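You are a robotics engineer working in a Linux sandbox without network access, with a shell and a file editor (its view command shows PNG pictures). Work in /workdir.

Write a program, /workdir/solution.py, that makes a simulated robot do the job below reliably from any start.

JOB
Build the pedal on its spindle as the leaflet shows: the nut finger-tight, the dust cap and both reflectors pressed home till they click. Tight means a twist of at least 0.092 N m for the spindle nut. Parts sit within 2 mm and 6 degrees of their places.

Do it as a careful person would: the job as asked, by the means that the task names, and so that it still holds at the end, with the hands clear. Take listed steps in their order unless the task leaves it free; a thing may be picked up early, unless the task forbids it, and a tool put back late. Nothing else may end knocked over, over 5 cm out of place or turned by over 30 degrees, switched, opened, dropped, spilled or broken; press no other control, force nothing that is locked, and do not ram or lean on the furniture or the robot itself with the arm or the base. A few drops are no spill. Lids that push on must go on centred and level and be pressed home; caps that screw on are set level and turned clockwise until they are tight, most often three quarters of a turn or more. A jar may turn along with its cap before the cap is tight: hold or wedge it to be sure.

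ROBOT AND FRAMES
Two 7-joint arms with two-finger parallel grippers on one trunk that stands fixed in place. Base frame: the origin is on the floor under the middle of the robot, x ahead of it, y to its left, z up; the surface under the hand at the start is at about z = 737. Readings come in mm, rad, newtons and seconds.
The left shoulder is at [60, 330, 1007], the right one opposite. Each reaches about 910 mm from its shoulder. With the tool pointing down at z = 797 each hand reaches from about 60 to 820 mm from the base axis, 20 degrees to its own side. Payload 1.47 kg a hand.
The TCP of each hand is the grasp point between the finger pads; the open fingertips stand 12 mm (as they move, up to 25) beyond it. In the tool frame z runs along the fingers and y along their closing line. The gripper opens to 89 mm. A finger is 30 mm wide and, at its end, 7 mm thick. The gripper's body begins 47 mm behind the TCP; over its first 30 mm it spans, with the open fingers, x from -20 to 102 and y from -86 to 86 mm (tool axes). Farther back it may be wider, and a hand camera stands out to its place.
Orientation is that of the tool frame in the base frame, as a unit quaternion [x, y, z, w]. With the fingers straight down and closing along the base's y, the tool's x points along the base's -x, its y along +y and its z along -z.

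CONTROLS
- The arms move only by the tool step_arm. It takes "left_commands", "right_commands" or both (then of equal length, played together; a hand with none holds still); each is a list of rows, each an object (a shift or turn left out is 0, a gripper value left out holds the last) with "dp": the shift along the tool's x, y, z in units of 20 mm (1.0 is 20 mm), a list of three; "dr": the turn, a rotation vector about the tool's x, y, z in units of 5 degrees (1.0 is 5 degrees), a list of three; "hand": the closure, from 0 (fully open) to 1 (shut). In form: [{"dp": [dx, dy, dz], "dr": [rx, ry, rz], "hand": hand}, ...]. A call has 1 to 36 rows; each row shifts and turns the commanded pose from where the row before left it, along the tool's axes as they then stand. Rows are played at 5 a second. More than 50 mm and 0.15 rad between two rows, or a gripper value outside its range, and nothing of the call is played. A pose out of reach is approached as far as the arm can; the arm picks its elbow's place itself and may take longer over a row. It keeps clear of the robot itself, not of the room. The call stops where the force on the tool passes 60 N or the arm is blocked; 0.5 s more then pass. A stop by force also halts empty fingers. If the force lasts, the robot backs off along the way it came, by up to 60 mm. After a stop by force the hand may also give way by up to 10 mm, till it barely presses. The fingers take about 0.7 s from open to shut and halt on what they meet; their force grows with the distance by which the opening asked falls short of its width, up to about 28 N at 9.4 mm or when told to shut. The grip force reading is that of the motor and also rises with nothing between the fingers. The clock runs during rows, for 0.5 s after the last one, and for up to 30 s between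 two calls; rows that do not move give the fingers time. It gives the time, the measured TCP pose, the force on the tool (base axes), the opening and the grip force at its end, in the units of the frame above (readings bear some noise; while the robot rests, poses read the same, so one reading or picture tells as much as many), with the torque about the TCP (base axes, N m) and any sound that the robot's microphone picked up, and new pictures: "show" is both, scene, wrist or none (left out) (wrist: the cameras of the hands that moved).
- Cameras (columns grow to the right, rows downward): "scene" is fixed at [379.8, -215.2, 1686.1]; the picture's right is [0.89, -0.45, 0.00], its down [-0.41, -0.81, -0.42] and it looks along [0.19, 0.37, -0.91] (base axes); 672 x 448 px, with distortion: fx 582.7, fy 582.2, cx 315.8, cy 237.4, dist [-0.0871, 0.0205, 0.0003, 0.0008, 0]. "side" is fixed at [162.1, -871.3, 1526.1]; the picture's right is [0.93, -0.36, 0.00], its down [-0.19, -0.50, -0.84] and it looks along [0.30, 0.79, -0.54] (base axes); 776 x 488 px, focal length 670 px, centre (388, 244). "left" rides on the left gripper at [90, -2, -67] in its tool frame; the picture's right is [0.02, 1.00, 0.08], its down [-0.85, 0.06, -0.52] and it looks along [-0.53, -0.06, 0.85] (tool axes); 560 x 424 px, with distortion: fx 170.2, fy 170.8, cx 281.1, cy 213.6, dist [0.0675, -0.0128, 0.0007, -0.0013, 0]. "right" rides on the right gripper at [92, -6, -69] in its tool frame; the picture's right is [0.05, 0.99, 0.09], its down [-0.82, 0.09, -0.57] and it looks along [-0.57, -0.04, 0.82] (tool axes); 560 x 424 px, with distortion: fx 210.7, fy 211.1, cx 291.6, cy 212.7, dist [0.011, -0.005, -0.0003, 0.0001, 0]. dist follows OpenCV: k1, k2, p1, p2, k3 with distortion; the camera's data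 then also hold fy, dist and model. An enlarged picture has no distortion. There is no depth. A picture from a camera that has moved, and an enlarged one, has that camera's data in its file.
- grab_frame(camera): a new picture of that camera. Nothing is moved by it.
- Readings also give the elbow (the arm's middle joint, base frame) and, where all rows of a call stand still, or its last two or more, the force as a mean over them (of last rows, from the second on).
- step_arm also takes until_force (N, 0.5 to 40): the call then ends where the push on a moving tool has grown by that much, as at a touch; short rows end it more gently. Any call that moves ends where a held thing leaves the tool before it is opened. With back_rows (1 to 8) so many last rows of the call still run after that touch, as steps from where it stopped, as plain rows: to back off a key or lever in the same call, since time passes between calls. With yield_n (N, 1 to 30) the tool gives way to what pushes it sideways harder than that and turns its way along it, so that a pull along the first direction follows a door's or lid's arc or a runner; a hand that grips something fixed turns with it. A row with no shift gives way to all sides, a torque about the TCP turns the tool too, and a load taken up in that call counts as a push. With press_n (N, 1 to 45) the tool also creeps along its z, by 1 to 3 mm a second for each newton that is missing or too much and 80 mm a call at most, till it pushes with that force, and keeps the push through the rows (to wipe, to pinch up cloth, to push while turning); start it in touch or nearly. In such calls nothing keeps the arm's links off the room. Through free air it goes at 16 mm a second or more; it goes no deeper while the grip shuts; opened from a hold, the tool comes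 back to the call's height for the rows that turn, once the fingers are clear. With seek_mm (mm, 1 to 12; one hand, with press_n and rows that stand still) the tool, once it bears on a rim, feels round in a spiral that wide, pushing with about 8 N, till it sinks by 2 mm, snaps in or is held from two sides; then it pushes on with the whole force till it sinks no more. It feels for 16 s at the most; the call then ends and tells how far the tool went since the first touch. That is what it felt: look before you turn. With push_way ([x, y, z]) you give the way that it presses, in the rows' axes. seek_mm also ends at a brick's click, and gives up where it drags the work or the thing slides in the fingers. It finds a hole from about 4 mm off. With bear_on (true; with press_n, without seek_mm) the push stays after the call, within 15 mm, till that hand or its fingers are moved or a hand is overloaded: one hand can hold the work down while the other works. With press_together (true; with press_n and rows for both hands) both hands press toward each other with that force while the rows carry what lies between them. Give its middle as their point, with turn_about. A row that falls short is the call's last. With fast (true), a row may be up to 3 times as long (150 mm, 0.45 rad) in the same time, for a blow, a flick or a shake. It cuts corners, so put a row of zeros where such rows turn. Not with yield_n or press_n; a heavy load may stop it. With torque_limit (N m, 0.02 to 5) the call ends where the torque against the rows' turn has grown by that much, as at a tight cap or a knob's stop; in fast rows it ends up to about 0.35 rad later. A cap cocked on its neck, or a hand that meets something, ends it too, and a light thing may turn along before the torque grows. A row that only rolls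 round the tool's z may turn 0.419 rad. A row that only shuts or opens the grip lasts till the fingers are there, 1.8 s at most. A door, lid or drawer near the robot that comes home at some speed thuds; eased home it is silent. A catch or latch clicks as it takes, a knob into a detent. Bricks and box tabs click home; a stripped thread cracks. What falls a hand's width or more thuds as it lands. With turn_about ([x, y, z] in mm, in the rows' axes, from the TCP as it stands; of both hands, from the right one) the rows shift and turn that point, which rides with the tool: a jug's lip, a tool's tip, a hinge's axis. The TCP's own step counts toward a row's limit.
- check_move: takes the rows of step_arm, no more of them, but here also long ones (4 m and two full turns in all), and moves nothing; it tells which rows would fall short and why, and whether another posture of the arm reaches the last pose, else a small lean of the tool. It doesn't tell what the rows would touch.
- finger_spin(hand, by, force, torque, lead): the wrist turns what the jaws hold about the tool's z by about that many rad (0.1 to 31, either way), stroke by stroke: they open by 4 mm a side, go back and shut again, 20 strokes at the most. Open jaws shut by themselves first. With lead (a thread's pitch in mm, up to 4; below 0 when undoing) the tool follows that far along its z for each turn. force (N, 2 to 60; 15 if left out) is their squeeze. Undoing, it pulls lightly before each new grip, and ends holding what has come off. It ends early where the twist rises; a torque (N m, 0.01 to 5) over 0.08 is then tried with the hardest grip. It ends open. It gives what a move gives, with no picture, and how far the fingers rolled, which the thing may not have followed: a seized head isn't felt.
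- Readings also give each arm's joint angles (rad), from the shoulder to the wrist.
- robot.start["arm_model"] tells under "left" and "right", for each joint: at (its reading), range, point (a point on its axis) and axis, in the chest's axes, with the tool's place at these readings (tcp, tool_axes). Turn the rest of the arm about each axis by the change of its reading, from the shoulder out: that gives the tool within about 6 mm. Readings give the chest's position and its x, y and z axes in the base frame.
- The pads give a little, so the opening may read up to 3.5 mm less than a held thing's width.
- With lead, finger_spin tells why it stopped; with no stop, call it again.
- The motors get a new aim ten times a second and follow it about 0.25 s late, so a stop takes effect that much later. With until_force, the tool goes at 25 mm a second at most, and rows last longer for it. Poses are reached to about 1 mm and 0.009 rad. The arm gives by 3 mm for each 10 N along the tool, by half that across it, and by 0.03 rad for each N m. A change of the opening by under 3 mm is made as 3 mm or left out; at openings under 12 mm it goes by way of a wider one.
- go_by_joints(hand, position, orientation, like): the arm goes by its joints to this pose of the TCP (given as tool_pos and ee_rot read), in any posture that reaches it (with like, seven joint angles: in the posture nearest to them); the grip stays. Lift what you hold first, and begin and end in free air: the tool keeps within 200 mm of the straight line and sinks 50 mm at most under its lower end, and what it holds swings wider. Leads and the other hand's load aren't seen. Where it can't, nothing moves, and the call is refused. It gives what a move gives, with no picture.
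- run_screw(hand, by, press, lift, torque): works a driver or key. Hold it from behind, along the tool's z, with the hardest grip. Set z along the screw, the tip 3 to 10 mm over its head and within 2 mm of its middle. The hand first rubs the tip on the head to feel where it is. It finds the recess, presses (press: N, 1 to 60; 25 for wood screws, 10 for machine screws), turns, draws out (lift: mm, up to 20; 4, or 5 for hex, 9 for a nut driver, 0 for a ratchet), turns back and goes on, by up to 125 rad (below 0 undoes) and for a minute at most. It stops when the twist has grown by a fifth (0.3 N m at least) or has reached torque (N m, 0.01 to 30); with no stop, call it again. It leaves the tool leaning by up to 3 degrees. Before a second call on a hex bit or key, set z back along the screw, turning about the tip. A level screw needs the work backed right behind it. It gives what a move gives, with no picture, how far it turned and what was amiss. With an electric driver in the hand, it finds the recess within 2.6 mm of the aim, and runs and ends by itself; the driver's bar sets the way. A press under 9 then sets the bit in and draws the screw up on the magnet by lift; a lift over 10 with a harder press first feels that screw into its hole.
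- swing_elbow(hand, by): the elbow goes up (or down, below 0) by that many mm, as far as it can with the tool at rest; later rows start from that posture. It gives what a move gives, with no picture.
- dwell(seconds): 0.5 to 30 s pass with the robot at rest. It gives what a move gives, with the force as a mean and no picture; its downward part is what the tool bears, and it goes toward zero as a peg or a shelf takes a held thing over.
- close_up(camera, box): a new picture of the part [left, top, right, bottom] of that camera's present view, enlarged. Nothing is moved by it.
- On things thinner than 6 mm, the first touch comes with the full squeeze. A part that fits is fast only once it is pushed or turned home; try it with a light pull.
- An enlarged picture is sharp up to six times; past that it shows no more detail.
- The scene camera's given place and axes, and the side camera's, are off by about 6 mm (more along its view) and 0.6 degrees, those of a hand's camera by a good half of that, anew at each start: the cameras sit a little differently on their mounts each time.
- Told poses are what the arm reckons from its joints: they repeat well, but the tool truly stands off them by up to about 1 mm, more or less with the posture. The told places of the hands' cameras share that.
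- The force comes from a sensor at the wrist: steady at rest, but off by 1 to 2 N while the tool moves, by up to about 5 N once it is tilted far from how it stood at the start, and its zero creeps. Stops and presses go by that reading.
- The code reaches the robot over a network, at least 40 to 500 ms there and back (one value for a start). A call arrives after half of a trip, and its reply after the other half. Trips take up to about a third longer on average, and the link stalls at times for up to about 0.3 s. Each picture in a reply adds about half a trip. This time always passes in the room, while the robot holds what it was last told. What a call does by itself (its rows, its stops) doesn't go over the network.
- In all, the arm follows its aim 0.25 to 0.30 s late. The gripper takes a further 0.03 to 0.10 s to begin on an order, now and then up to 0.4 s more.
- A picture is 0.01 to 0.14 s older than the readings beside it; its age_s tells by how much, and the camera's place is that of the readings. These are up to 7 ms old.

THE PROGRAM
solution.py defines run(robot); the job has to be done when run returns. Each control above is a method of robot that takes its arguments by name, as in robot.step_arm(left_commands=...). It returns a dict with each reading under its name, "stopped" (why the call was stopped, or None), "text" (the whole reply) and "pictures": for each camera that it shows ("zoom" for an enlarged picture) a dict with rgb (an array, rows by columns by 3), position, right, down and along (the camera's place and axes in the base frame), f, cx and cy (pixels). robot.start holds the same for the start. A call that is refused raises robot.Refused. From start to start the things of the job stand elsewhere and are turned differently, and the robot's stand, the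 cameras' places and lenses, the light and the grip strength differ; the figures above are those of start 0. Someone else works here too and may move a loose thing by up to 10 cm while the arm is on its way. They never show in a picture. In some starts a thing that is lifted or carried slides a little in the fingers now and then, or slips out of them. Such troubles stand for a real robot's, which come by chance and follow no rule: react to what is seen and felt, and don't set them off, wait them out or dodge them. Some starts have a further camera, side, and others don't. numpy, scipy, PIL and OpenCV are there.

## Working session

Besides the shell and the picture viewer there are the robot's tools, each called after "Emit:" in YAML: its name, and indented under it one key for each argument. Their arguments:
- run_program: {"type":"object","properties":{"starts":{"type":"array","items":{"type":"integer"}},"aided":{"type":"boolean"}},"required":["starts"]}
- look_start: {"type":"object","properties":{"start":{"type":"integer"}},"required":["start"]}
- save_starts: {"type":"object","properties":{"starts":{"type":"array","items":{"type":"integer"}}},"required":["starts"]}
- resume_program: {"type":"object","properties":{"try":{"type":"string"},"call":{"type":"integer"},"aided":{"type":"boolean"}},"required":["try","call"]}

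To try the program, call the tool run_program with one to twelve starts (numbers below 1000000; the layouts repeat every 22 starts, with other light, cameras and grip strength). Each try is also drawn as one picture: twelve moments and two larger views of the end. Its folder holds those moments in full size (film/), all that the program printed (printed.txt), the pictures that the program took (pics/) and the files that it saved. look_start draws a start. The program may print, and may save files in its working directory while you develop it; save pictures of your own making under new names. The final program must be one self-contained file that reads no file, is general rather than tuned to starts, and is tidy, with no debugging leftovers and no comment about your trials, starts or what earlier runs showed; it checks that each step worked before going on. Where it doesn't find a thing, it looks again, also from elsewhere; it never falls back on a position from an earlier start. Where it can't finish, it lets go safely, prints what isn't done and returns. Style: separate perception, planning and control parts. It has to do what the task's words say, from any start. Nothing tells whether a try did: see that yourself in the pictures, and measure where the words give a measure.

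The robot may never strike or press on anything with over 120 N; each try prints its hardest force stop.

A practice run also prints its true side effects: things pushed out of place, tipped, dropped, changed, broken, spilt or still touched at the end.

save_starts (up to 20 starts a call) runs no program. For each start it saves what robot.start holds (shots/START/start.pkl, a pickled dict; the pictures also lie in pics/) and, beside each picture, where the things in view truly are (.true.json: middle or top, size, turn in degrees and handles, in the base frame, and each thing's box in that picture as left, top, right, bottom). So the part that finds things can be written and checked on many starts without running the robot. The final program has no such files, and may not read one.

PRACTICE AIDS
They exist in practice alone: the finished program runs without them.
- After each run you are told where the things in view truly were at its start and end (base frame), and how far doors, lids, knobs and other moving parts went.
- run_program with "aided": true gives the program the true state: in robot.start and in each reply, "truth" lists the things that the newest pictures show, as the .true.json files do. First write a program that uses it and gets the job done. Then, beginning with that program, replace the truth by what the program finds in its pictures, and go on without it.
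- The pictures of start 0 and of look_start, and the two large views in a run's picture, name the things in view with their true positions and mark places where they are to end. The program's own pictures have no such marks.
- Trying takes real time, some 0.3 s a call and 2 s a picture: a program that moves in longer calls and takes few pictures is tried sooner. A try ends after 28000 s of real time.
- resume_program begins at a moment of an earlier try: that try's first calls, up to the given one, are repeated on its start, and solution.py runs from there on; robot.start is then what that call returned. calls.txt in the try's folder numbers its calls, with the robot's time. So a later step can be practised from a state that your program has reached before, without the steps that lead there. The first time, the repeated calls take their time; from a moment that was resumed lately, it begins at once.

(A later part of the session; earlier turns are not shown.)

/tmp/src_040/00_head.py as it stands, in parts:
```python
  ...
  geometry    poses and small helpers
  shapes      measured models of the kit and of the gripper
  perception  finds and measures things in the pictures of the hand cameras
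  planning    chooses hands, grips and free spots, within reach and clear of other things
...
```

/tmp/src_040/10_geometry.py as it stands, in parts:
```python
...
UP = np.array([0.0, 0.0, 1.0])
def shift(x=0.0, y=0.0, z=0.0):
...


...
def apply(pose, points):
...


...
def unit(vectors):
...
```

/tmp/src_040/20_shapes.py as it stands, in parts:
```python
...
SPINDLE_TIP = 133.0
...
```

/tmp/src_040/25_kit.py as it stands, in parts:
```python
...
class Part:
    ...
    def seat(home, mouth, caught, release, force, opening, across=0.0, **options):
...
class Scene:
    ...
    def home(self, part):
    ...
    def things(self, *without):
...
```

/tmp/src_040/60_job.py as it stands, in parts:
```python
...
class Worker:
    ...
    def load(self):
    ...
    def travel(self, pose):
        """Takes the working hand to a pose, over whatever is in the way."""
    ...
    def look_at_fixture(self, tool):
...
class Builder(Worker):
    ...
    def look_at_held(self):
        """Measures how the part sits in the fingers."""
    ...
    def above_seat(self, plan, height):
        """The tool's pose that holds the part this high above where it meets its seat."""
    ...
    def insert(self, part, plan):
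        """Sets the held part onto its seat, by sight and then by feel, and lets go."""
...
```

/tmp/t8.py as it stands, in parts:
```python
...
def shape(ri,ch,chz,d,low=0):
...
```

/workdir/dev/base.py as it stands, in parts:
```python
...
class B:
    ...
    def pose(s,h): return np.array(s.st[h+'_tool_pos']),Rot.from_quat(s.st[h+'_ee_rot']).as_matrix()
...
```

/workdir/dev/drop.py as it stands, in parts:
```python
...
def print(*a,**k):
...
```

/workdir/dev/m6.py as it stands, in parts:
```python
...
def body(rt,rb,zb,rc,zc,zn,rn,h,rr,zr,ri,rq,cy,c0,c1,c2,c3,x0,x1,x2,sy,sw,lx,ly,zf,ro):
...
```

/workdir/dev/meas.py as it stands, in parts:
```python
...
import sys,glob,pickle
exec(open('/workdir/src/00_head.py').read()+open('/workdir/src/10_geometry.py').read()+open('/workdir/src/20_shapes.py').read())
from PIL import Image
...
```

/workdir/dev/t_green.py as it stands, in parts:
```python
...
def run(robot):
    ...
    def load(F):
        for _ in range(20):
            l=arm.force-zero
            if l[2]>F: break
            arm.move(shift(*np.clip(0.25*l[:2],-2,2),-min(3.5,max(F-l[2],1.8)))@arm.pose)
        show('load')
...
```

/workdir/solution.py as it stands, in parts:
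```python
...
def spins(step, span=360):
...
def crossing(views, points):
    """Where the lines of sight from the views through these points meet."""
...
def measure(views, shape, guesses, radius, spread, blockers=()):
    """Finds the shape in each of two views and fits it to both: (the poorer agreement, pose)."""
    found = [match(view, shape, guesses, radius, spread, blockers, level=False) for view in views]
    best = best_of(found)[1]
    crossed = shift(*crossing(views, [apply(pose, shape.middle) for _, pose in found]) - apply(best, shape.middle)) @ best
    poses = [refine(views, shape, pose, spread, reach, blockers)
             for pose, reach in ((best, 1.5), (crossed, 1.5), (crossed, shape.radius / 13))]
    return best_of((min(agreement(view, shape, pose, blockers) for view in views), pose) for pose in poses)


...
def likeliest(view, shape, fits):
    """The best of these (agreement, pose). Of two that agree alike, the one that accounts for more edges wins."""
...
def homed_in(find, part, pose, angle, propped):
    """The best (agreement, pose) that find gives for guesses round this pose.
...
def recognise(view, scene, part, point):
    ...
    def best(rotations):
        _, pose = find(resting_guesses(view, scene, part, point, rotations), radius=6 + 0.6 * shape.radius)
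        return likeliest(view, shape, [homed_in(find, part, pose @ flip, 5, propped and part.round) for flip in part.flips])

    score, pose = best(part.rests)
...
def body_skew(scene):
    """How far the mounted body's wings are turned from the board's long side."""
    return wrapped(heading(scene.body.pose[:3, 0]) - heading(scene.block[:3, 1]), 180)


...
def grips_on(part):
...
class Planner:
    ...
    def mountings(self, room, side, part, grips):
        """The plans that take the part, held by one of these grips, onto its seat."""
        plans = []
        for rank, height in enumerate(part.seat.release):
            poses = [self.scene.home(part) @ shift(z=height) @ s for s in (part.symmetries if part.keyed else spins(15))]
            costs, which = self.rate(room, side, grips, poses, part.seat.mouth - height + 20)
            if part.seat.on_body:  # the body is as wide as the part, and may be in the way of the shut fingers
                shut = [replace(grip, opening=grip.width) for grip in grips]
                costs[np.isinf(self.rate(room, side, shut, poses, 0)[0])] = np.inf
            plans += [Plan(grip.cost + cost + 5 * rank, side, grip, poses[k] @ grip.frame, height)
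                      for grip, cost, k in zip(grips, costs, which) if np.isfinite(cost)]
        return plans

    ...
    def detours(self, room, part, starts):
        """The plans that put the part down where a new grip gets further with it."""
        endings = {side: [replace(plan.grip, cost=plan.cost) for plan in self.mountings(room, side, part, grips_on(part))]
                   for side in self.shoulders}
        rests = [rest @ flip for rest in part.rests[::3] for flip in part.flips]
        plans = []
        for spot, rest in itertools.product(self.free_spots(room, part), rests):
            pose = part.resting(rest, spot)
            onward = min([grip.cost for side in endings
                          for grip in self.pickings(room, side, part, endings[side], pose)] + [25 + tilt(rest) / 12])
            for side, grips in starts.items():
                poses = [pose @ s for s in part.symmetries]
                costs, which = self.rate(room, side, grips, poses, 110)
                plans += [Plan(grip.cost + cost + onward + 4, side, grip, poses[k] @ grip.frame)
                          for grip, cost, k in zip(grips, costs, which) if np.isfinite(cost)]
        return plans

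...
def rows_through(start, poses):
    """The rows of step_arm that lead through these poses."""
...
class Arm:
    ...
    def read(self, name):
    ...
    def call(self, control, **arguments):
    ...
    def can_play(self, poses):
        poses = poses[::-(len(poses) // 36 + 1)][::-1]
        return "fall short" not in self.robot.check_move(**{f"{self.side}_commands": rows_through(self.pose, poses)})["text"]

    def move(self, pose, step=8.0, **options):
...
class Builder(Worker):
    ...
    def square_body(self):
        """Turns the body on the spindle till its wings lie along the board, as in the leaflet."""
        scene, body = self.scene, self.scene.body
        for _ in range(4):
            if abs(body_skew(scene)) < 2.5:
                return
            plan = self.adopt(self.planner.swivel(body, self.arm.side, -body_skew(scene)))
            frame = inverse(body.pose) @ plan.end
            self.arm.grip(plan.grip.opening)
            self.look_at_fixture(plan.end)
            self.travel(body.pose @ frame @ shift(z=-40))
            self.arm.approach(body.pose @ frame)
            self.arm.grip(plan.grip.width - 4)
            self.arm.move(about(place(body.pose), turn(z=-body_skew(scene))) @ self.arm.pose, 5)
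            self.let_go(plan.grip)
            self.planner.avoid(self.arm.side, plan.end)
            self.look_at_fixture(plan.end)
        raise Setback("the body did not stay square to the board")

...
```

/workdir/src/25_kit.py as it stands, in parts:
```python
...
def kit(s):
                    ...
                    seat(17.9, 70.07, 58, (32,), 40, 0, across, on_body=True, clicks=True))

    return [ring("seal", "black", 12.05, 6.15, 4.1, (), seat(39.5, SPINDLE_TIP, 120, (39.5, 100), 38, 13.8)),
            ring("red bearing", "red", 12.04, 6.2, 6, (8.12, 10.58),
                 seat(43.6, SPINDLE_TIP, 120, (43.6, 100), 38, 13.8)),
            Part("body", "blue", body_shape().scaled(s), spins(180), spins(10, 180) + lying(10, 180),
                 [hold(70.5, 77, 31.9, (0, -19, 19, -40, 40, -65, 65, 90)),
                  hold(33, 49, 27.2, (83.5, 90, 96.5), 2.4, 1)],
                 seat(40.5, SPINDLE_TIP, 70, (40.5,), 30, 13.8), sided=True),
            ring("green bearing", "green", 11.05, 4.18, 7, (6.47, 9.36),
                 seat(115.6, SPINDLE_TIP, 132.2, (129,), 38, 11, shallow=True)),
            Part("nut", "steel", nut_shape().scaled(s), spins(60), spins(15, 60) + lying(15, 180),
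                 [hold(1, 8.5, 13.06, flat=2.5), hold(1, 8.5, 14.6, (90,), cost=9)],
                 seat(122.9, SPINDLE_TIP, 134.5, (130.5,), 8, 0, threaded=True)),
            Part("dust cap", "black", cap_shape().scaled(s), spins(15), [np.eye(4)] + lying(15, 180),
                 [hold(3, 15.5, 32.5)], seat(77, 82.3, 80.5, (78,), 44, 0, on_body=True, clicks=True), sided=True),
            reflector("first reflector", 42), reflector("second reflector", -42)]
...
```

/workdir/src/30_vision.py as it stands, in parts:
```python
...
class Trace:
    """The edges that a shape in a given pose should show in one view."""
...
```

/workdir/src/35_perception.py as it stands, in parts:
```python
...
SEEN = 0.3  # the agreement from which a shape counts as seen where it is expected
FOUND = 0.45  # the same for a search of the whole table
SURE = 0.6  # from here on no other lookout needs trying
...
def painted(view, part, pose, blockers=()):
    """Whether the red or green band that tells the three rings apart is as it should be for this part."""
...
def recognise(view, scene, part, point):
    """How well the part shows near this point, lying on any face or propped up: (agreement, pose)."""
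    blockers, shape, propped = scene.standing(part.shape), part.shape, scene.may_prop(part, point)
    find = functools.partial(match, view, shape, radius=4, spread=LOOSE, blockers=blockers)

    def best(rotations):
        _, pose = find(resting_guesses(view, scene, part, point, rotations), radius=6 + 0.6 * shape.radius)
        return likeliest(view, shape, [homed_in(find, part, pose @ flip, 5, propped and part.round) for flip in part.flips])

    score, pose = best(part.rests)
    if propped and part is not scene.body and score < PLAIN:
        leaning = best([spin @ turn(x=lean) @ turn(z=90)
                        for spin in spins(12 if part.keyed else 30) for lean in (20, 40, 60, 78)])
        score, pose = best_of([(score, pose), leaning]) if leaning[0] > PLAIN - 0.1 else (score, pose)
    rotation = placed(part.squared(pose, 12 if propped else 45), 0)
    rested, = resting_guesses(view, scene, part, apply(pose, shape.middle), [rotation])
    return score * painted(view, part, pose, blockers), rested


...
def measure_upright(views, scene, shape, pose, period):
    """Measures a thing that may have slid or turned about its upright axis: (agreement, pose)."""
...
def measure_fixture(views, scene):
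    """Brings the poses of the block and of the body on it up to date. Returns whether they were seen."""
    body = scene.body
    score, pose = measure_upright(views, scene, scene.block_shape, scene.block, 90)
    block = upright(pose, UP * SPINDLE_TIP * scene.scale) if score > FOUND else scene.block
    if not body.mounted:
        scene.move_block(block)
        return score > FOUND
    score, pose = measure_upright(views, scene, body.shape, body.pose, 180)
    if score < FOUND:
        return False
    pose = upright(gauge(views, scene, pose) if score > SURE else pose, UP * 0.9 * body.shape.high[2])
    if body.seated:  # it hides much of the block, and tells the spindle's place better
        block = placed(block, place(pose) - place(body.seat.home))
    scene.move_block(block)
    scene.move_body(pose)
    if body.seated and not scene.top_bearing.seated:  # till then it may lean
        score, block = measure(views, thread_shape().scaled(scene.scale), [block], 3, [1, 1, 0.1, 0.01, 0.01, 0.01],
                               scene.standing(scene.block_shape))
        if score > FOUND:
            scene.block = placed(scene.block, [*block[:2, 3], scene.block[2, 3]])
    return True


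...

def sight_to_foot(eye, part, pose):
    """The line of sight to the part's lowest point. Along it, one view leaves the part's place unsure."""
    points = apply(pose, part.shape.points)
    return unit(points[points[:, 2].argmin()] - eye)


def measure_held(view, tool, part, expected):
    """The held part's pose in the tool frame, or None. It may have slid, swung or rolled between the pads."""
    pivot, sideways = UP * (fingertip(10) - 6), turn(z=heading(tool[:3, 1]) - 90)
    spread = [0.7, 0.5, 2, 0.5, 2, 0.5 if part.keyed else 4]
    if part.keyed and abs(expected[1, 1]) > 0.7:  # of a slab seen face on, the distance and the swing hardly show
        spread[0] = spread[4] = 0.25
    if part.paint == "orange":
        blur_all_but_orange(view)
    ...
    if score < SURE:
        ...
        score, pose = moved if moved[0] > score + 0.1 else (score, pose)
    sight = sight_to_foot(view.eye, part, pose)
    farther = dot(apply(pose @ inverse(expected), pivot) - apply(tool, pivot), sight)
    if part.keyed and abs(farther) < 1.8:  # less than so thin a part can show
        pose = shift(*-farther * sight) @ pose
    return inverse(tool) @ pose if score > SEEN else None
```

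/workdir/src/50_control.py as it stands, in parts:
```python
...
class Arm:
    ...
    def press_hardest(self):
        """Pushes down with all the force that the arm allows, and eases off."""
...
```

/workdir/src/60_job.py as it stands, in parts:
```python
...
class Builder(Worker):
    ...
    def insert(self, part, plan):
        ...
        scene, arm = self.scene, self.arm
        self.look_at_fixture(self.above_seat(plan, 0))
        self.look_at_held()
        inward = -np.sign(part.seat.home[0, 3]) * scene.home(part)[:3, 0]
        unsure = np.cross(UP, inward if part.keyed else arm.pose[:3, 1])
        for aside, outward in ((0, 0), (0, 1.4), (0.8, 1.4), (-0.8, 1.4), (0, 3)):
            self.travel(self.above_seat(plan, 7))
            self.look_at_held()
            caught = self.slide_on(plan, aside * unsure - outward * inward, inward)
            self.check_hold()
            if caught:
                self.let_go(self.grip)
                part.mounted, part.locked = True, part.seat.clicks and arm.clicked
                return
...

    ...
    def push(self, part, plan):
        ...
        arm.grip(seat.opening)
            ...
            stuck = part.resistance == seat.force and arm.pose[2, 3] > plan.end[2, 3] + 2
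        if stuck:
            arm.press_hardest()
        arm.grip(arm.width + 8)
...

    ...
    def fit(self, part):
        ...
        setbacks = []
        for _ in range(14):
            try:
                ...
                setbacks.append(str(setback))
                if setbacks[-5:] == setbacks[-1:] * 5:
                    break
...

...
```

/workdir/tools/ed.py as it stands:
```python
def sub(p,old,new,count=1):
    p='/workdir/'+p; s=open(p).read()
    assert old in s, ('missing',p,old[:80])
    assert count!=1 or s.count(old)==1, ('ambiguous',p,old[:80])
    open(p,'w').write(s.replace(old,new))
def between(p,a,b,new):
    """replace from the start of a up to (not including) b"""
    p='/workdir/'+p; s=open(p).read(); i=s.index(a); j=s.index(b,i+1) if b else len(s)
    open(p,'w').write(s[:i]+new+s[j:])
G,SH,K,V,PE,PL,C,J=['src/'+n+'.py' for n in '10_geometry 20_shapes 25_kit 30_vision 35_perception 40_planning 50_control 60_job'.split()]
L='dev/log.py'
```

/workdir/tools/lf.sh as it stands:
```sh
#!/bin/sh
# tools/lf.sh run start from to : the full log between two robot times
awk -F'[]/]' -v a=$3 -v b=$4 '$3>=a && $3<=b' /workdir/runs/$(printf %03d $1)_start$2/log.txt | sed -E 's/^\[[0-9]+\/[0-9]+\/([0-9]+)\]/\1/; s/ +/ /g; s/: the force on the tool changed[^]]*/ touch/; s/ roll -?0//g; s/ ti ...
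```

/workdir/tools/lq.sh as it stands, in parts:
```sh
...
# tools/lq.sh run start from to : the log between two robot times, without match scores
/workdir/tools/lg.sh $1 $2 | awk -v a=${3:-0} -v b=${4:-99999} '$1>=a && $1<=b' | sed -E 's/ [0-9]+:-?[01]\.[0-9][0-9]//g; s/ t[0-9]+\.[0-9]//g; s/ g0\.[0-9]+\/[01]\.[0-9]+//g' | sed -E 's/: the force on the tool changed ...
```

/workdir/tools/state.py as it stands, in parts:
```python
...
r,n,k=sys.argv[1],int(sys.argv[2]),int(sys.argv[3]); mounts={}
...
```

```bash
cd /workdir && python3 - <<'EOF'
import sys; sys.path.insert(0,'/workdir/tools')
from ed import *
between(PE,'def sight_to_foot(','def measure_held(view','')
sub(PE,'''    sight = sight_to_foot(view.eye, part, pose)
''','''    sight = unit(min(apply(pose, part.shape.points), key=lambda point: point[2]) - view.eye)
''')
sub(PE,'''    if part.keyed and abs(farther) < 1.8:  # less than so thin a part can show
''','''    if part.keyed and abs(farther) < 1.8:  # so thin a part does not show its distance that closely
''')
# share of the outline in view
sub(PE,'''    return score * painted(view, part, pose, blockers), rested
''','''    outline, whole = [trace.weights.sum() + 1 for trace in (
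        Trace(view, shape, pose, scene.things(shape)[1:]), Trace(view, shape, shift(*point - shape.middle)))]
    return score * painted(view, part, pose, blockers) * min(outline / whole, 1) ** 0.3, rested
''')
sub(PE,'''    """How well the part shows near this point, lying on any face or propped up: (agreement, pose)."""
''','''    """How well the part shows near this point, lying on any face or propped up: (agreement, pose).

    A fit that rests on few edges counts for less.
    """
''')
# the body may have come off
sub(PE,'''    score, pose = measure_upright(views, scene, body.shape, body.pose, 180)
    if score < FOUND:
        return False
''','''    bare, (score, pose) = score > SURE, measure_upright(views, scene, body.shape, body.pose, 180)
    if bare and score < SEEN / 2 and not body.seated:  # it has come off the spindle
        body.pose, body.mounted = None, False
    if score < FOUND:
        return False
''')
sub(K,'seat(40.5, SPINDLE_TIP, 70, (40.5,), 30, 13.8)','seat(40.5, SPINDLE_TIP, 70, (40.5,), 17, 13.8)')
sub(J,'''        if stuck:
            arm.press_hardest()''','''        if stuck and part is not self.scene.body:  # the body is a loose fit, and its neck is thin
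            arm.press_hardest()''')
sub(J,'''        self.look_at_fixture(self.above_seat(plan, 0))
        self.look_at_held()
        inward = -np.sign(part.seat.home[0, 3]) * scene.home(part)[:3, 0]
        unsure = np.cross(UP, inward if part.keyed else arm.pose[:3, 1])
        for aside, outward in ((0, 0), (0, 1.4), (0.8, 1.4), (-0.8, 1.4), (0, 3)):
            self.travel(self.above_seat(plan, 7))
            self.look_at_held()
''','''        for aside, outward in ((0, 0), (0, 1.4), (0.8, 1.4), (-0.8, 1.4), (0, 3)):
            self.look_at_fixture(self.above_seat(plan, 0))  # a miss may turn the body or shift the block
            self.look_at_held()
            self.travel(self.above_seat(plan, 7))
            self.look_at_held()
            inward = -np.sign(part.seat.home[0, 3]) * scene.home(part)[:3, 0]
            unsure = np.cross(UP, inward if part.keyed else arm.pose[:3, 1])
''')
EOF
sed -n '/^def measure_held/,$p' src/35_perception.py; W=420 tools/lf.sh 41 167 1030 1130 | grep -v recogn; W=420 tools/lf.sh 41 166 490 640
```

```text
def measure_held(view, tool, part, expected):
    """The held part's pose in the tool frame, or None. It may have slid, swung or rolled between the pads."""
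    pivot, sideways = UP * (fingertip(10) - 6), turn(z=heading(tool[:3, 1]) - 90)
    spread = [0.7, 0.5, 2, 0.5, 2, 0.5 if part.keyed else 4]
    if part.keyed and abs(expected[1, 1]) > 0.7:  # of a slab seen face on, the distance and the swing hardly show
        spread[0] = spread[4] = 0.25
    if part.paint == "orange":
        blur_all_but_orange(view)
    swung = [about(pivot, turn(y=angle)) @ expected for angle in range(-48, 49, 8)]
    rolled = [expected @ turn(z=angle) for angle in range(-24, 25, 8)]
    score, pose = match(view, part.shape, [tool @ expected], 2.5, spread, axes=sideways, level=False)
    if score < SURE:
        moved = match(view, part.shape, tool @ np.array(swung + rolled), 12, spread, axes=sideways, level=False)
        score, pose = moved if moved[0] > score + 0.1 else (score, pose)
    sight = unit(min(apply(pose, part.shape.points), key=lambda point: point[2]) - view.eye)
    farther = dot(apply(pose @ inverse(expected), pivot) - apply(tool, pivot), sight)
    if part.keyed and abs(farther) < 1.8:  # so thin a part does not show its distance that closely
        pose = shift(*-farther * sight) @ pose
    return inverse(tool) @ pose if score > SEEN else None
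1039 fixture True [598.63 26.93 746.32] yaw -7.2 body [-0.26 0.25 0. ] yaw 91.9 v73:0.78 v74:0.28 =0.69 t0.2 v73:0.75 v74:0.69 =0.70 t0.2 g0.988/0.988 v73:0.47 v74:0.72 =0.56 t0.0
1039 mounted green bearing True [-0.01 0.01 0.24] yaw -0.2 tilt 0.8 high -28 v73:0.88 v74:0.89 =0.86 t0.8 
1039 transfer nut left cost 6.1 w 13 pick [780. 23. 764.] face -175 lean 22 end [597. 28. 905.] face 143 lean 22 h 7.5 foot [-8.8 -0. 28.03]
1051 loose nut True [781.94 21.32 738.11] [781.94 21.32 733.64] yaw 4.1 table 733.6 v75:0.84 v76:0.80 =0.76 t1.6 
1051 transfer nut left cost 6.0 w 13 pick [779. 21. 763.] face -176 lean 22 end [596. 27. 904.] face 143 lean 22 h 7.5 foot [-8.8 -0. 28.03]
1063 SETBACK it did not come away in the fingers
1063 transfer nut right cost 6.6 w 13 pick [776. 21. 762.] face -176 lean 30 end [593. 22. 903.] face -142 lean 30 h 7.5 foot [-9.35 -0. 27.76]
1087 loose nut False [781.94 21.32 738.11] [781.94 21.32 733.64] yaw 4.1 table 733.6 v77:0.05 v78:0.05 =0.03 t4.2 
1087 SETBACK it could not be taken from where it was last seen
1096 track [597.96 27.05 745.5 ] yaw -6.9 [597.75 27.47 745.5 ] yaw -7.2 v79:0.96 v79:0.53
1096 transfer nut right cost 8.4 w 13 pick [789. 49. 762.] face -120 lean 38 end [596. 26. 903.] face -142 lean 37 h 7.5 foot [-15.86 -0. 24.12]
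1116 loose nut True [790.95 49.28 738.94] [790.95 49.28 734.46] yaw -0.2 table 734.5 v88:0.93 v89:0.80 =0.67 t7.2 
1116 transfer nut right cost 8.4 w 13 pick [790. 47. 763.] face -120 lean 37 end [597. 24. 904.] face -142 lean 37 h 7.5 foot [-15.86 -0. 24.12]
1128 work_free True -8.3:0 w 12.8
1128 transfer nut right cost 1.2 w 13 end [597. 24. 904.] face -142 lean 37 h 7.5 foot [-15.86 -0. 24.12]
491 fixture True [627.69 24.3 750.02] yaw -11.3 body [0.55 0.24 0. ] yaw -89.4 v50:0.84 v51:0.56 =0.55 t0.1 v50:0.84 v51:0.42 =0.55 t0.1 v50:0.29 v51:0.18 =0.34 t0.1 v50:0.76 v51:0.71 =0.73 t0.2 g0.992/0.989 v50:0.91 v51:0.83 =0.83 t0.0
491 transfer green bearing left cost 1.3 w 22 pick [ 547. -106. 779.] face 145 lean -0 end [628. 24. 898.] face 154 lean -0 h 13.2 foot [ 0. -0. 20.86]
509 loose green bearing True [ 547.74 -107.07 761.39] [ 547.74 -107.07 757.93] yaw -14.7 table 738.2 v52:0.93 v53:0.90 =0.89 t0.4 
509 transfer green bearing left cost 1.2 w 22 pick [ 548. -107. 779.] face 135 lean -0 end [628. 24. 898.] face 154 lean -0 h 13.2 foot [ 0. -0. 20.86]
524 work_free False 0.5:-6(2,-2) -0.0:-7 -1.0:-3(0,1) -2.7:-1(1,1) -3.8:-3(2,0) -3.9:-6(2,0) -6.5:3['stopped in row 1 (left hand): the held thing left the tool; the commanded pose is now the measured one'] w 0.0
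528 SETBACK it did not come away in the fingers
528 transfer green bearing left cost 1.3 w 22 pick [ 548. -107. 779.] face 165 lean -0 end [628. 24. 898.] face 154 lean -0 h 13.2 foot [ 0. -0. 20.86]
534 loose green bearing True [ 547.7 -106.74 761.34] [ 547.7 -106.74 757.88] yaw -14.3 table 738.1 v54:0.86 v55:0.87 =0.85 t1.6 
534 transfer green bearing left cost 1.3 w 22 pick [ 548. -107. 779.] face 166 lean -0 end [628. 24. 898.] face 154 lean -0 h 13.2 foot [ 0. -0. 20.86]
550 work_free False 0.4:-6(2,-2) 0.0:-8(0,-2) -1.0:-4(-1,-1) -1.8:0(1,0) -3.1:-3(1,-1) -3.5:-6(-2,0) -4.4:-6(-1,-1) -7.2:2['stopped in row 2 (left hand): the held thing left the tool; the commanded pose is now the measured one'] w 0.0
555 SETBACK it did not come away in the fingers
555 transfer green bearing left cost 1.3 w 22 pick [ 548. -107. 779.] face 106 lean -0 end [628. 24. 898.] face 154 lean -0 h 13.2 foot [ 0. -0. 20.86]
563 loose green bearing True [ 547.94 -108.3 761.54] [ 547.94 -108.3 758.08] yaw -24.5 table 738.3 v56:0.87 v57:0.88 =0.85 t3.8 
563 transfer green bearing left cost 0.9 w 22 pick [ 547. -101. 779.] face 96 lean -0 end [622. 25. 899.] face 154 lean -0 h 13.2 foot [ 7. -0. 20.86]
578 work_free True 0.2:-6(2,-2) -0.3:-5(0,1) -2.2:3(1,0) -5.7:0(0,-1) -8.8:0 w 21.9
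578 transfer green bearing left cost 0.0 w 22 end [622. 25. 899.] face 154 lean -0 h 13.2 foot [ 7. -0. 20.86]
584 fixture True [626.82 23.09 749.83] yaw -10.7 body [0.39 0.19 0. ] yaw -90.0 v58:0.84 v59:0.85 =0.83 t0.1 v58:0.73 v59:0.75 =0.73 t0.2 g0.991/0.991 v58:0.82 v59:0.92 =0.83 t0.0
584 held d(tool) [-0.01 0.12 -0.12] rot [-1.58 7.08 8.21] v60:0.48 v60:0.68
584 SETBACK it has turned in the fingers
584 transfer green bearing left cost 0.4 w 22 end [623. 26. 899.] face 132 lean -7 roll -2 h 13.2 foot [ 6.99 0.12 20.74]
593 fixture True [626.86 22.46 751.14] yaw -10.6 body [0.46 0.21 0. ] yaw -90.1 v61:0.78 v62:0.83 =0.63 t0.1 v61:0.85 v62:0.82 =0.77 t0.4 v61:0.77 v62:0.75 =0.61 t0.4 v61:0.77 v62:0.75 =0.62 t0.4 g0.981/0.989 v61:0.89 v62:0.81 =0.77 t0.0
593 held d(tool) [ 0.12 0.03 -0.14] rot [-0.03 -0.07 -0.03] v63:0.64
602 held d(tool) [ 0.09 0.23 -0.2 ] rot [ 0.34 1.14 -0.5 ] v64:0.68
606 press [7.4 2. 1.8] 3.7 3.7:3(-1,0) 3.7:2(-1,0) w 21.9
613 press [7.4 5. 1.8] 5.6 5.5:2 5.5:4(-1,1) 5.6:7(-2,2) 5.6:3(-1,2) w 21.9
616 press [3. 8. 4.] 1.8 0.0:3(-1,1) 1.8:6(-1,1) 1.8:9(-2,1) 1.8:0(1,-1) w 21.9
619 touch green bearing left cost 0.8 w 0 end [627. 22. 901.] face 154 lean -0 h None foot [ 0. 0. 35.72]
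626 fixture True [626.97 22.74 750.26] yaw -10.6 body [0.24 0.5 0. ] yaw -90.1 v65:0.83 v66:0.87 =0.82 t0.2 v65:0.75 v66:0.70 =0.69 t0.2 g0.990/0.989 v65:0.21 v66:0.47 =0.49 t0.0
626 mounted green bearing True [ 0.23 0.16 13.4 ] yaw 1.4 tilt 1.1 high 108 v65:0.82 v66:0.92 =0.82 t1.1 
626 touch green bearing left cost 0.8 w 0 end [627. 23. 900.] face 154 lean -0 h None foot [ 0. 0. 35.72]
```

```bash
cd /workdir && python3 - <<'EOF'
import sys; sys.path.insert(0,'/workdir/tools')
from ed import *
sub(J,'for _ in range(14):','for _ in range(20):')
sub(J,'setbacks[-5:] == setbacks[-1:] * 5','setbacks[-8:] == setbacks[-1:] * 8')
EOF
python3 dev/reccheck.py 41/176 41/149 40/143 41/164 41/163 40/97 41/154 41/147 41/158 41/167
python3 - <<'EOF'
import pickle
R=pickle.load(open('/tmp/rec.pkl','rb'))
for n in sorted({r[0] for r in R}):
    T=[r for r in R if r[0]==n and r[6]<12 and r[3]>.4]; F=[r for r in R if r[0]==n and r[6]>=12 and r[3]>.44]
    print(n,'true',len(T),[(r[3],float(r[4]),r[7]) for r in sorted(T,key=lambda r:r[4])[:7]])
    print('   false',[(r[1],r[2],r[3],float(r[4]),r[7]) for r in F])
EOF
python3 tools/state.py 41/151 46 2 4 && tools/build.sh dev/log.py dev/_state.py
```

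```text
body true 14 [(0.62, 0.6, 90), (0.61, 0.64, 90), (0.6, 0.68, 90), (0.78, 0.76, 0), (0.79, 0.77, 0), (0.8, 0.77, 0), (0.82, 0.77, 0)]
   false []
dust cap true 12 [(0.8, 0.77, 14), (0.8, 0.81, 163), (0.87, 0.87, 0), (0.89, 0.89, 0), (0.9, 0.9, 0), (0.91, 0.91, 0), (0.91, 0.91, 0)]
   false []
first reflector true 13 [(0.81, 0.81, 0), (0.83, 0.83, 0), (0.83, 0.83, 0), (0.87, 0.83, 0), (0.84, 0.84, 0), (0.87, 0.87, 0), (0.88, 0.88, 0)]
   false []
green bearing true 10 [(0.95, 0.72, 0), (0.97, 0.88, 0), (0.96, 0.89, 0), (0.96, 0.91, 0), (0.96, 0.91, 0), (0.95, 0.91, 0), (0.95, 0.92, 0)]
   false []
nut true 20 [(0.59, 0.57, 0), (0.57, 0.57, 0), (0.58, 0.58, 0), (0.56, 0.58, 0), (0.56, 0.58, 30), (0.61, 0.59, 0), (0.56, 0.6, 0)]
   false [('41/149', 19, 0.77, 0.33, 75), ('41/149', 86, 0.6, 0.57, 90), ('41/149', 94, 0.47, 0.43, 90), ('40/143', 20, 0.63, 0.45, 90), ('40/143', 83, 0.64, 0.38, 90), ('40/143', 85, 0.51, 0.39, 90), ('40/143', 92, 0.45, 0.4, 90), ('41/164', 21, 0.53, 0.46, 90), ('41/147', 17, 0.74, 0.74, 0)]
red bearing true 10 [(0.89, 0.89, 0), (0.91, 0.91, 0), (0.96, 0.91, 0), (0.95, 0.92, 0), (0.96, 0.93, 0), (0.96, 0.93, 0), (0.98, 0.93, 0)]
   false []
seal true 10 [(0.85, 0.81, 0), (0.88, 0.84, 0), (0.89, 0.85, 0), (0.89, 0.87, 0), (0.92, 0.88, 0), (0.92, 0.89, 0), (0.91, 0.91, 0)]
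   false []
second reflector true 11 [(0.72, 0.72, 0), (0.79, 0.79, 0), (0.8, 0.79, 0), (0.79, 0.79, 0), (0.82, 0.81, 0), (0.82, 0.81, 0), (0.86, 0.83, 0)]
   false []
2305 solution.py
```

Emit:
resume_program:
  try: "041_start151"
  call: 437

```text
start 151: the program ran to its end; ended at 827 s after 221 calls; force stops 0; side effects: none; picture: runs/043_start151/film.png
truly, at the start (base frame, mm): pedal seal middle [574.0, -113.0, 758.0], turned -88.0 degrees; red sealed bearing middle [599.0, 155.0, 759.0], turned 73.0 degrees; pedal body middle [639.0, -127.0, 787.0], turned 160.0 degrees; green sealed bearing middle [665.0, 149.0, 760.0], turned -96.0 degrees; spindle nut middle [571.0, 47.0, 753.0], turned 160.0 degrees; dust cap middle [825.0, -181.0, 748.0], turned -125.0 degrees; pedal reflector middle [715.0, -111.0, 773.0], turned 77.0 degrees; pedal reflector middle [741.0, -114.0, 773.0], turned 93.0 degrees; spindle block middle [638.0, 17.0, 811.0], turned -96.0 degrees; pedal board middle [666.0, 14.0, 750.0], turned -96.0 degrees
truly, at the end (base frame, mm): pedal seal middle [641.0, 18.0, 788.0], turned -66.0 degrees; red sealed bearing middle [641.0, 18.0, 792.0], turned 73.0 degrees; pedal body middle [641.0, 18.0, 825.0], turned -95.0 degrees; green sealed bearing middle [641.0, 18.0, 860.0], turned -95.0 degrees; spindle nut middle [573.0, 48.0, 753.0], turned 160.0 degrees; dust cap middle [825.0, -181.0, 748.0], turned -125.0 degrees; pedal reflector middle [717.0, -110.0, 773.0], turned 77.0 degrees; pedal reflector middle [743.0, -113.0, 773.0], turned 92.0 degrees
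body: the spindle did not show where it was
body fitted
green bearing fitted
```

```bash
cd /workdir && cat src/20_shapes.py; awk 'length>120 {print FILENAME": "FNR": "length}' src/*.py; python3 -m pyflakes --version; python3 -m pycodestyle --version
```

```text
# ---------------------------------------------------------------------------------------------
# Shapes
# ---------------------------------------------------------------------------------------------

PEGS = np.array([(-55, -145), (-55, 145), (15, 145)], float)
SPINDLE_TIP = 133.0
THREAD = [(4, 123.9), (4, 131.94), (2.95, SPINDLE_TIP), (0, SPINDLE_TIP)]


class Solid:
    """An anticlockwise polygon, revolved about z or, given a span, drawn out along z."""

    def __init__(self, polygon, span=None, at=np.eye(4), rounding=0.0):
        self.polygon, self.span, self.at, self.rounding = np.array(polygon, float), span, at, rounding
        self.back = inverse(at)
        self.cell = max(0.05, np.ptp(self.polygon, axis=0).max() / 1000)
        self.corner = self.polygon.min(0) - 4 * self.cell
        cells = np.round((self.polygon - self.corner) / self.cell).astype(np.int32)
        self.grid = np.zeros(cells.max(0)[::-1] + 4, np.uint8)
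        cv2.fillPoly(self.grid, [cells], 1)

    def scaled(self, scale):
        return Solid(self.polygon * scale, self.span and tuple(np.multiply(self.span, scale)),
                     placed(self.at, place(self.at) * scale), self.rounding * scale)

    def contains(self, points):
        x, y, z = np.moveaxis(apply(self.back, points), -1, 0)
        u, v = (x, y) if self.span else (np.hypot(x, y), z)
        col = np.clip((u - self.corner[0]) / self.cell + 0.5, 0, self.grid.shape[1] - 1).astype(int)
        row = np.clip((v - self.corner[1]) / self.cell + 0.5, 0, self.grid.shape[0] - 1).astype(int)
        inside = self.grid[row, col] > 0
        return inside & (z > self.span[0]) & (z < self.span[1]) if self.span else inside

    def cloud(self, spacing):
        """Points that fill the solid."""
        low, high = self.polygon.min(0), self.polygon.max(0)
        limits = [*zip(low, high), self.span] if self.span else [(-high[0], high[0])] * 2 + [(low[1], high[1])]
        axes = [np.linspace(a + 0.1, b - 0.1, int((b - a) / spacing) + 2) for a, b in limits]
        points = apply(self.at, np.stack(np.meshgrid(*axes), -1).reshape(-1, 3))
        return points[self.contains(points)]

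    def segments(self):
        """Straight edges as (start, end, normal of one face, normal of the other, is drawn)."""
        ends = np.roll(self.polygon, -1, 0)
        normals = unit((ends - self.polygon)[:, ::-1] * [1, -1])
        for a, b, normal, before in zip(self.polygon, ends, normals, np.roll(normals, 1, 0)):
            if self.span:
                low, high = self.span
                yield [*a, low], [*b, low], [*normal, 0], -UP, True
                yield [*a, high], [*b, high], [*normal, 0], UP, True
                yield [*a, low], [*a, high], [*normal, 0], [*before, 0], normal @ before < 0.8
                continue
            step = np.pi / 24
            for phi in np.arange(48) * step:
                def spun(point, offset):
                    return point[0] * np.cos(phi + offset), point[0] * np.sin(phi + offset), point[1]
                if a[0] > 0:
                    outer = a[0] / np.cos(step / 2), a[1]
                    yield spun(outer, -step / 2), spun(outer, step / 2), spun(normal, 0), spun(before, 0), True
                if normal[0] > 0.1:
                    yield spun(a, 0), spun(b, 0), spun(normal, -step / 2), spun(normal, step / 2), False


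class Shape:
    """Solids joined into one rigid thing, with points along its edges."""

    def __init__(self, solids, spacing=2.0):
        self.solids, self.spacing = solids, spacing
        rows = []
        for solid in solids:
            own = []
            for a, b, first, second, drawn in solid.segments():
                a, b = np.array(a), np.array(b)
                count = int(np.ceil(length(b - a) / spacing))
                own += [[*a + (b - a) * (i + 0.5) / count, *b - a, *first, *second, drawn, solid.rounding]
                        for i in range(count)]
            own = np.array(own)
            own[:, :12] = (own[:, :12].reshape(-1, 4, 3) @ solid.at[:3, :3].T).reshape(-1, 12)
            own[:, :3] += place(solid.at)
            point, first, second = own[:, :3], own[:, 6:9], own[:, 9:12]
            probes = np.array([point + 0.3 * first - 0.15 * second, point + 0.3 * second - 0.15 * first])
            covered = np.zeros(len(own), bool)
            for other in solids:
                if other is not solid:
                    covered |= other.contains(probes).any(0)
            own[solid.contains(probes).any(0), 13] = 0  # hollow edges are sharp
            rows.append(own[~covered])
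        rows = np.vstack(rows)
        self.points, self.tangents = rows[:, :3], unit(rows[:, 3:6])
        self.first, self.second = rows[:, 6:9], rows[:, 9:12]
        self.drawn, self.rounding = rows[:, 12] > 0, rows[:, 13:]
        self.low, self.high = self.points.min(0), self.points.max(0)
        self.middle = (self.low + self.high) / 2
        self.radius = length(self.points - self.middle).max()

    def scaled(self, scale):
        return Shape([solid.scaled(scale) for solid in self.solids], self.spacing)

    def cloud(self):
        """Points in and on the shape, for judging clearances."""
        return np.vstack([self.points] + [solid.cloud(self.spacing) for solid in self.solids])

    def contains(self, points):
        return np.any([solid.contains(points) for solid in self.solids], axis=0)

    def hides(self, points, eye):
        """Which points this shape hides from the eye; both are given in its own frame."""
        way = unit(eye - points)
        along = dot(self.middle - points, way)
        chord = np.sqrt(np.maximum(self.radius ** 2 - length(self.middle - points) ** 2 + along ** 2, 0))
        near, far = np.maximum(along - chord, 0.2), np.minimum(along + chord, length(eye - points))
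        crossing = far > near
        steps = near[crossing, None] + (far - near)[crossing, None] * np.linspace(0, 1, 28) ** 1.7
        hidden = np.zeros(len(points), bool)
        hidden[crossing] = self.contains(points[crossing, None] + steps[..., None] * way[crossing, None]).any(1)
        return hidden

    def outline(self, eye):
        """The edges that show from the eye: points, tangents and which of them are contours."""
        front = [dot(normal, eye - self.points) > 0 for normal in (self.first, self.second)]
        contour = front[0] != front[1]
        shown = np.flatnonzero(contour | (self.drawn & front[0]))
        outward = unit(self.first + self.second)
        shown = shown[~self.hides(self.points[shown] + 0.15 * outward[shown], eye)]
        points, tangents, outward, contour = self.points[shown], self.tangents[shown], outward[shown], contour[shown]
        across = unit(np.cross(tangents, eye - points))
        across *= np.sign(dot(across, outward))[:, None]
        inset = outward / dot(outward, self.first[shown])[:, None] - np.where(contour[:, None], across, outward)
        return points - self.rounding[shown] * inset, tangents, contour


def box(x, y, z, **options):
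    """A cuboid; each extent is a pair, or a number for the same on both sides."""
    x, y, z = [(-e, e) if np.isscalar(e) else tuple(sorted(e)) for e in (x, y, z)]
    return Solid([(x[0], y[0]), (x[1], y[0]), (x[1], y[1]), (x[0], y[1])], z, **options)


def hexagon(flats):
    return [flats / np.sqrt(3) * np.array([np.cos(a), np.sin(a)]) for a in np.arange(6) * np.pi / 3]


def rounded_rectangle(half, low, high, radius):
    centres = [(half - radius, high - radius), (radius - half, high - radius),
               (radius - half, low + radius), (half - radius, low + radius)]
    return [np.add(centre, radius * np.array([np.cos(a), np.sin(a)]))
            for i, centre in enumerate(centres) for a in np.radians(90 * i + np.linspace(0, 90, 6))]


def disc(radius, low, high, **options):
    return Solid([(0, low), (radius, low), (radius, high), (0, high)], **options)


def ring_shape(outer, inner, height, bands=()):
    """A ring with broken edges; the bands are the radii where the colour of its faces changes."""
    face = [inner + 0.52, *bands, outer - 0.43]
    return Shape([Solid([(inner, 0.52), *[(r, 0) for r in face], (outer, 0.43), (outer, height - 0.43),
                         *[(r, height) for r in face[::-1]], (inner, height - 0.52)])])


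def nut_shape():
    flats = [Solid([(5.2, -3), (6.53, -3.77), (6.53, 3.77), (5.2, 3)], (0.3, 8.75), turn(z=30 + 60 * i))
             for i in range(6)]
    return Shape([Solid([(4.09, 0.5), (4.59, 0), (6.55, 0), (6.55, 9.05), (4.59, 9.05), (4.09, 8.55)])] + flats, 1.0)


def cap_shape():
    return Shape([Solid([(14.2, 0), (16.27, 0), (16.27, 15.56), (15.05, 18.64), (0, 21), (0, 15.5), (14, 15.5)])])


def body_shape():
    """The pedal body stands along z; its wings reach out along x, each ending in a slot."""
    solids = [Solid([(13.2, 0), (15.97, 0), (15.97, 9.04), (13.58, 9.04), (13.58, 70.15), (15.95, 70.15),
                     (15.95, 77), (13.7, 77), (13.7, 81.7), (13.1, 82.3), (11.83, 82.3), (11.33, 81.8),
                     (11.33, 75.05), (7.95, 75.05), (7.95, 9), (12.3, 9), (12.3, 1)])]
    for k in (-1, 1):
        solids += [box((9 * k, 34.2 * k), 8.9, (12.2, 21), rounding=0.9),
                   box((9 * k, 34.2 * k), 8.9, (61.15, 70.07), rounding=0.9),
                   box((34.2 * k, 39.15 * k), 11, (12.2, 70.07), rounding=0.7),
                   box((39.15 * k, 46.3 * k), 11, (12.2, 17.9), rounding=0.7)]
        for j in (-1, 1):
            solids += [box((39.15 * k, 46.3 * k), (6.92 * j, 11 * j), (17.9, 70.07), rounding=0.7),
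                       box((44.76 * k, 46.3 * k), (5.14 * j, 6.92 * j), (17.9, 68), rounding=0.3)]
    return Shape(solids)


@functools.cache
def block_shape():
    return Shape([box(50, 50, (0, 27), rounding=1.9), Solid(hexagon(15), (27, 36.8)),
                  Solid([(0, 36.8), (11, 36.8), (11, 39.5), (5.98, 39.5), (5.98, 55.1), (3.95, 102), *THREAD])])


def thread_shape():
    return Shape([Solid([(0, THREAD[0][1]), *THREAD])], 0.5)


def fitting_shapes():
    """The pegs, the stand and the holders on the board, whose origin is where the block is set out."""
    pegs = [[disc(9, 0, 8, at=shift(*peg)), disc(3, 8, 14, at=shift(*peg))] for peg in PEGS]
    holders = [[box(12, 8, (0, 14), at=shift(105, y))] for y in (-105, -150)]
    return [Shape(solids) for solids in pegs + [[disc(11.5, 0, 6, at=shift(105, 115))]] + holders]


def board_shape():
    return Shape([box((-100, 160), 190, (-12, 0))])


def leaflet_shape():
    """The largest sheet: it faces along -x and leans back from its foot on the y axis."""
    return Shape([box((-6, -5), 220, (0, 335), at=turn(y=35))])


def fingertip(width):
    """How far the fingers reach beyond the TCP at this opening."""
    return np.interp(width, [0, 5, 13, 24, 32, 45, 60, 75, 89], [24.2, 24.5, 24.9, 24.9, 24.5, 23.3, 20.9, 17.1, 12.05])


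@functools.cache
def finger_shape():
    """One finger, from the end of its pad's face: the pad looks along y, the tip along z."""
    flat = turn(x=90)
    return Shape([Solid(rounded_rectangle(14.56, -47.2, -1.34, 2.5), (0, 2), flat),
                  Solid(rounded_rectangle(16, -48.6, 0, 4)[:12] + [(-16, -48.6), (16, -48.6)], (2, 7), flat),
                  Solid(rounded_rectangle(8, -42, -7.3, 7)[:12] + [(-8, -42), (8, -42)], (7, 14), flat)])


def fingers(tool, width):
    """Both fingers as (shape, pose)."""
    return [(finger_shape(), tool @ turn(z=angle) @ shift(0, -width / 2, fingertip(width))) for angle in (0, 180)]


@functools.cache
def hand_shapes(width):
    """Boxes round the hand behind its fingers, in the tool frame. Its own camera sees the first five."""
    tip, half, boxes = fingertip(width), width / 2, []
    for k in (-1, 1):  # the fingers' links
        boxes += [box(14, (k * half, k * (half + 23)), (-60, tip - 40)),
                  box(12, (k * (half + 20), k * min(half + 56, 86)), (-100, tip - 58))]
    boxes += [box((-21, 32), 62, (-110, -46.5)),  # palm
              box((-62, 45), 50, (-110, -90)),
              box((72, 112), 22, (-105, -52)),  # camera
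              box((32, 72), 14, (-110, -88))]  # its bracket
    return [Shape([solid], 22.0) for solid in boxes]


@functools.cache
def hand_points(width):
    """Points that stand for the fingers, and points for the rest of the hand, in the tool frame."""
    plate = rounded_rectangle(16, -48, 0, 4)[:12] + list(itertools.product((-6, 0, 6), (0,)))
    plate += list(itertools.product(np.linspace(-16, 16, 6), np.linspace(-11, -46, 6)))
    back = [(0, -7.3)] + list(itertools.product((-7, 0, 7), np.linspace(-11, -39, 5)))
    finger = [(x, y, z) for x, z in plate for y in (0, -7)] + [(x, -14, z) for x, z in back]
    return (np.vstack([apply(pose, finger) for _, pose in fingers(np.eye(4), width)]),
            np.vstack([shape.solids[0].cloud(shape.spacing) for shape in hand_shapes(width)]))
src/35_perception.py: 14: 122
src/35_perception.py: 272: 124
src/40_planning.py: 255: 121
src/40_planning.py: 276: 122
src/50_control.py: 85: 125
python3.13: No module named pyflakes
python3.13: No module named pycodestyle
```

```bash
cd /workdir && python3 - <<'EOF'
import sys; sys.path.insert(0,'/workdir/tools')
from ed import *
H='/workdir/src/00_head.py'
sub(H,'''  shapes      measured models of the kit and of the gripper
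''','''  shapes      models of the parts, the block, the board and the gripper
  kit         where each part belongs and how it may be held; the scene as far as it is known
''')
sub(PE,'''    crossed = shift(*crossing(views, [apply(pose, shape.middle) for _, pose in found]) - apply(best, shape.middle)) @ best
''','''    middle = crossing(views, [apply(pose, shape.middle) for _, pose in found])
    crossed = shift(*middle - apply(best, shape.middle)) @ best
''')
sub(PE,'''        return likeliest(view, shape, [homed_in(find, part, pose @ flip, 5, propped and part.round) for flip in part.flips])
''','''        fits = [homed_in(find, part, pose @ flip, 5, propped and part.round) for flip in part.flips]
        return likeliest(view, shape, fits)
''')
sub(PL,'''        plans = []
        for rank, height in enumerate(part.seat.release):
            poses = [self.scene.home(part) @ shift(z=height) @ s for s in (part.symmetries if part.keyed else spins(15))]
''','''        plans, turns = [], part.symmetries if part.keyed else spins(15)
        for rank, height in enumerate(part.seat.release):
            poses = [self.scene.home(part) @ shift(z=height) @ spin for spin in turns]
''')
sub(PL,'''        endings = {side: [replace(plan.grip, cost=plan.cost) for plan in self.mountings(room, side, part, grips_on(part))]
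                   for side in self.shoulders}
''','''        endings = {side: [replace(plan.grip, cost=plan.cost)
                          for plan in self.mountings(room, side, part, grips_on(part))] for side in self.shoulders}
''')
sub(C,'''        poses = poses[::-(len(poses) // 36 + 1)][::-1]
        return "fall short" not in self.robot.check_move(**{f"{self.side}_commands": rows_through(self.pose, poses)})["text"]
''','''        """Whether the arm could go through these poses, judged by as many of them as fit into one call."""
        rows = rows_through(self.pose, poses[::-(len(poses) // 36 + 1)][::-1])
        try:
            return "fall short" not in self.robot.check_move(**{f"{self.side}_commands": rows})["text"]
        except self.robot.Refused:
            return False
''')
sub(PE,'''    """How far the mounted body's wings are turned from the board's long side."""''',
'''    """How far the mounted body is turned from lying square on the block, with its wings along the board."""''')
sub(J,'''"""Turns the body on the spindle till its wings lie along the board, as in the leaflet."""''','''"""Turns the body on the spindle till it lies square on the block, as in the leaflet."""''')
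sub(J,'the body did not stay square to the board','the body did not stay square on the block')
EOF
tools/build.sh; awk 'length>120 {print FNR": "length}' solution.py; python3 - <<'EOF'
import ast,re,collections
src=open('/workdir/solution.py').read(); t=ast.parse(src)
words=collections.Counter(re.findall(r'[A-Za-z_]\w*',re.sub(r'""".*?"""|#[^\n]*','',src,flags=re.S)))
for n in ast.walk(t):
    if isinstance(n,(ast.FunctionDef,ast.ClassDef)) and words[n.name]<2: print('unused',n.name)
    if isinstance(n,ast.FunctionDef):
        st={x.id for x in ast.walk(n) if isinstance(x,ast.Name) and isinstance(x.ctx,ast.Store)}|{a.arg for a in n.args.args}
        ld={x.id for x in ast.walk(n) if isinstance(x,ast.Name) and isinstance(x.ctx,ast.Load)}
        if st-ld-{'_'}: print(n.name,st-ld-{'_'})
for n in t.body:
    if isinstance(n,ast.Assign):
        for x in ast.walk(n):
            if isinstance(x,ast.Name) and isinstance(x.ctx,ast.Store) and words[x.id]<2: print('unused',x.id)
L=src.split('\n')
for i,l in enumerate(L):
    if (l.startswith(('def ','class ','@')) or l.startswith('# ----')) and not L[i-1].startswith(('@','#')):
        k=0
        while L[i-1-k]=='': k+=1
        if k!=2 and not L[i-1-k].startswith('# ---'): print('blank',i+1,k,l[:40])
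EOF
sed -n 1,32p solution.py
```

```text
2195 solution.py
780: 122
1038: 124
1435: 121
1456: 122
1599: 125
unused run
free_spots {'self'}
blank 128 1 # --------------------------------------
blank 588 1 # --------------------------------------
"""Builds a bicycle pedal on its spindle with a two-armed robot.

Parts of this file, each using only those before it:
  geometry    poses and small helpers
  shapes      measured models of the kit and of the gripper
  perception  finds and measures things in the pictures of the hand cameras
  planning    chooses hands, grips and free spots, within reach and clear of other things
  control     moves one arm: free motion, gripping, pushing by feel
  job         the leaflet's steps, each checked and repeated where needed

Units are mm, degrees and newtons. A pose is a 4 x 4 matrix in the base frame.
"""
import functools
import itertools
import re
from dataclasses import dataclass, replace

import cv2
import numpy as np
from scipy import ndimage
from scipy.spatial.transform import Rotation


# ---------------------------------------------------------------------------------------------
# Geometry
# ---------------------------------------------------------------------------------------------

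UP = np.array([0.0, 0.0, 1.0])


def shift(x=0.0, y=0.0, z=0.0):
    pose = np.eye(4)Traceback (most recent call last):
  File "<stdin>", line 4, in <module>
  File "/workdir/tools/ed.py", line 2, in sub
    p='/workdir/'+p; s=open(p).read()
                       ~~~~^^^
FileNotFoundError: [Errno 2] No such file or directory: '/workdir//workdir/src/00_head.py'
```

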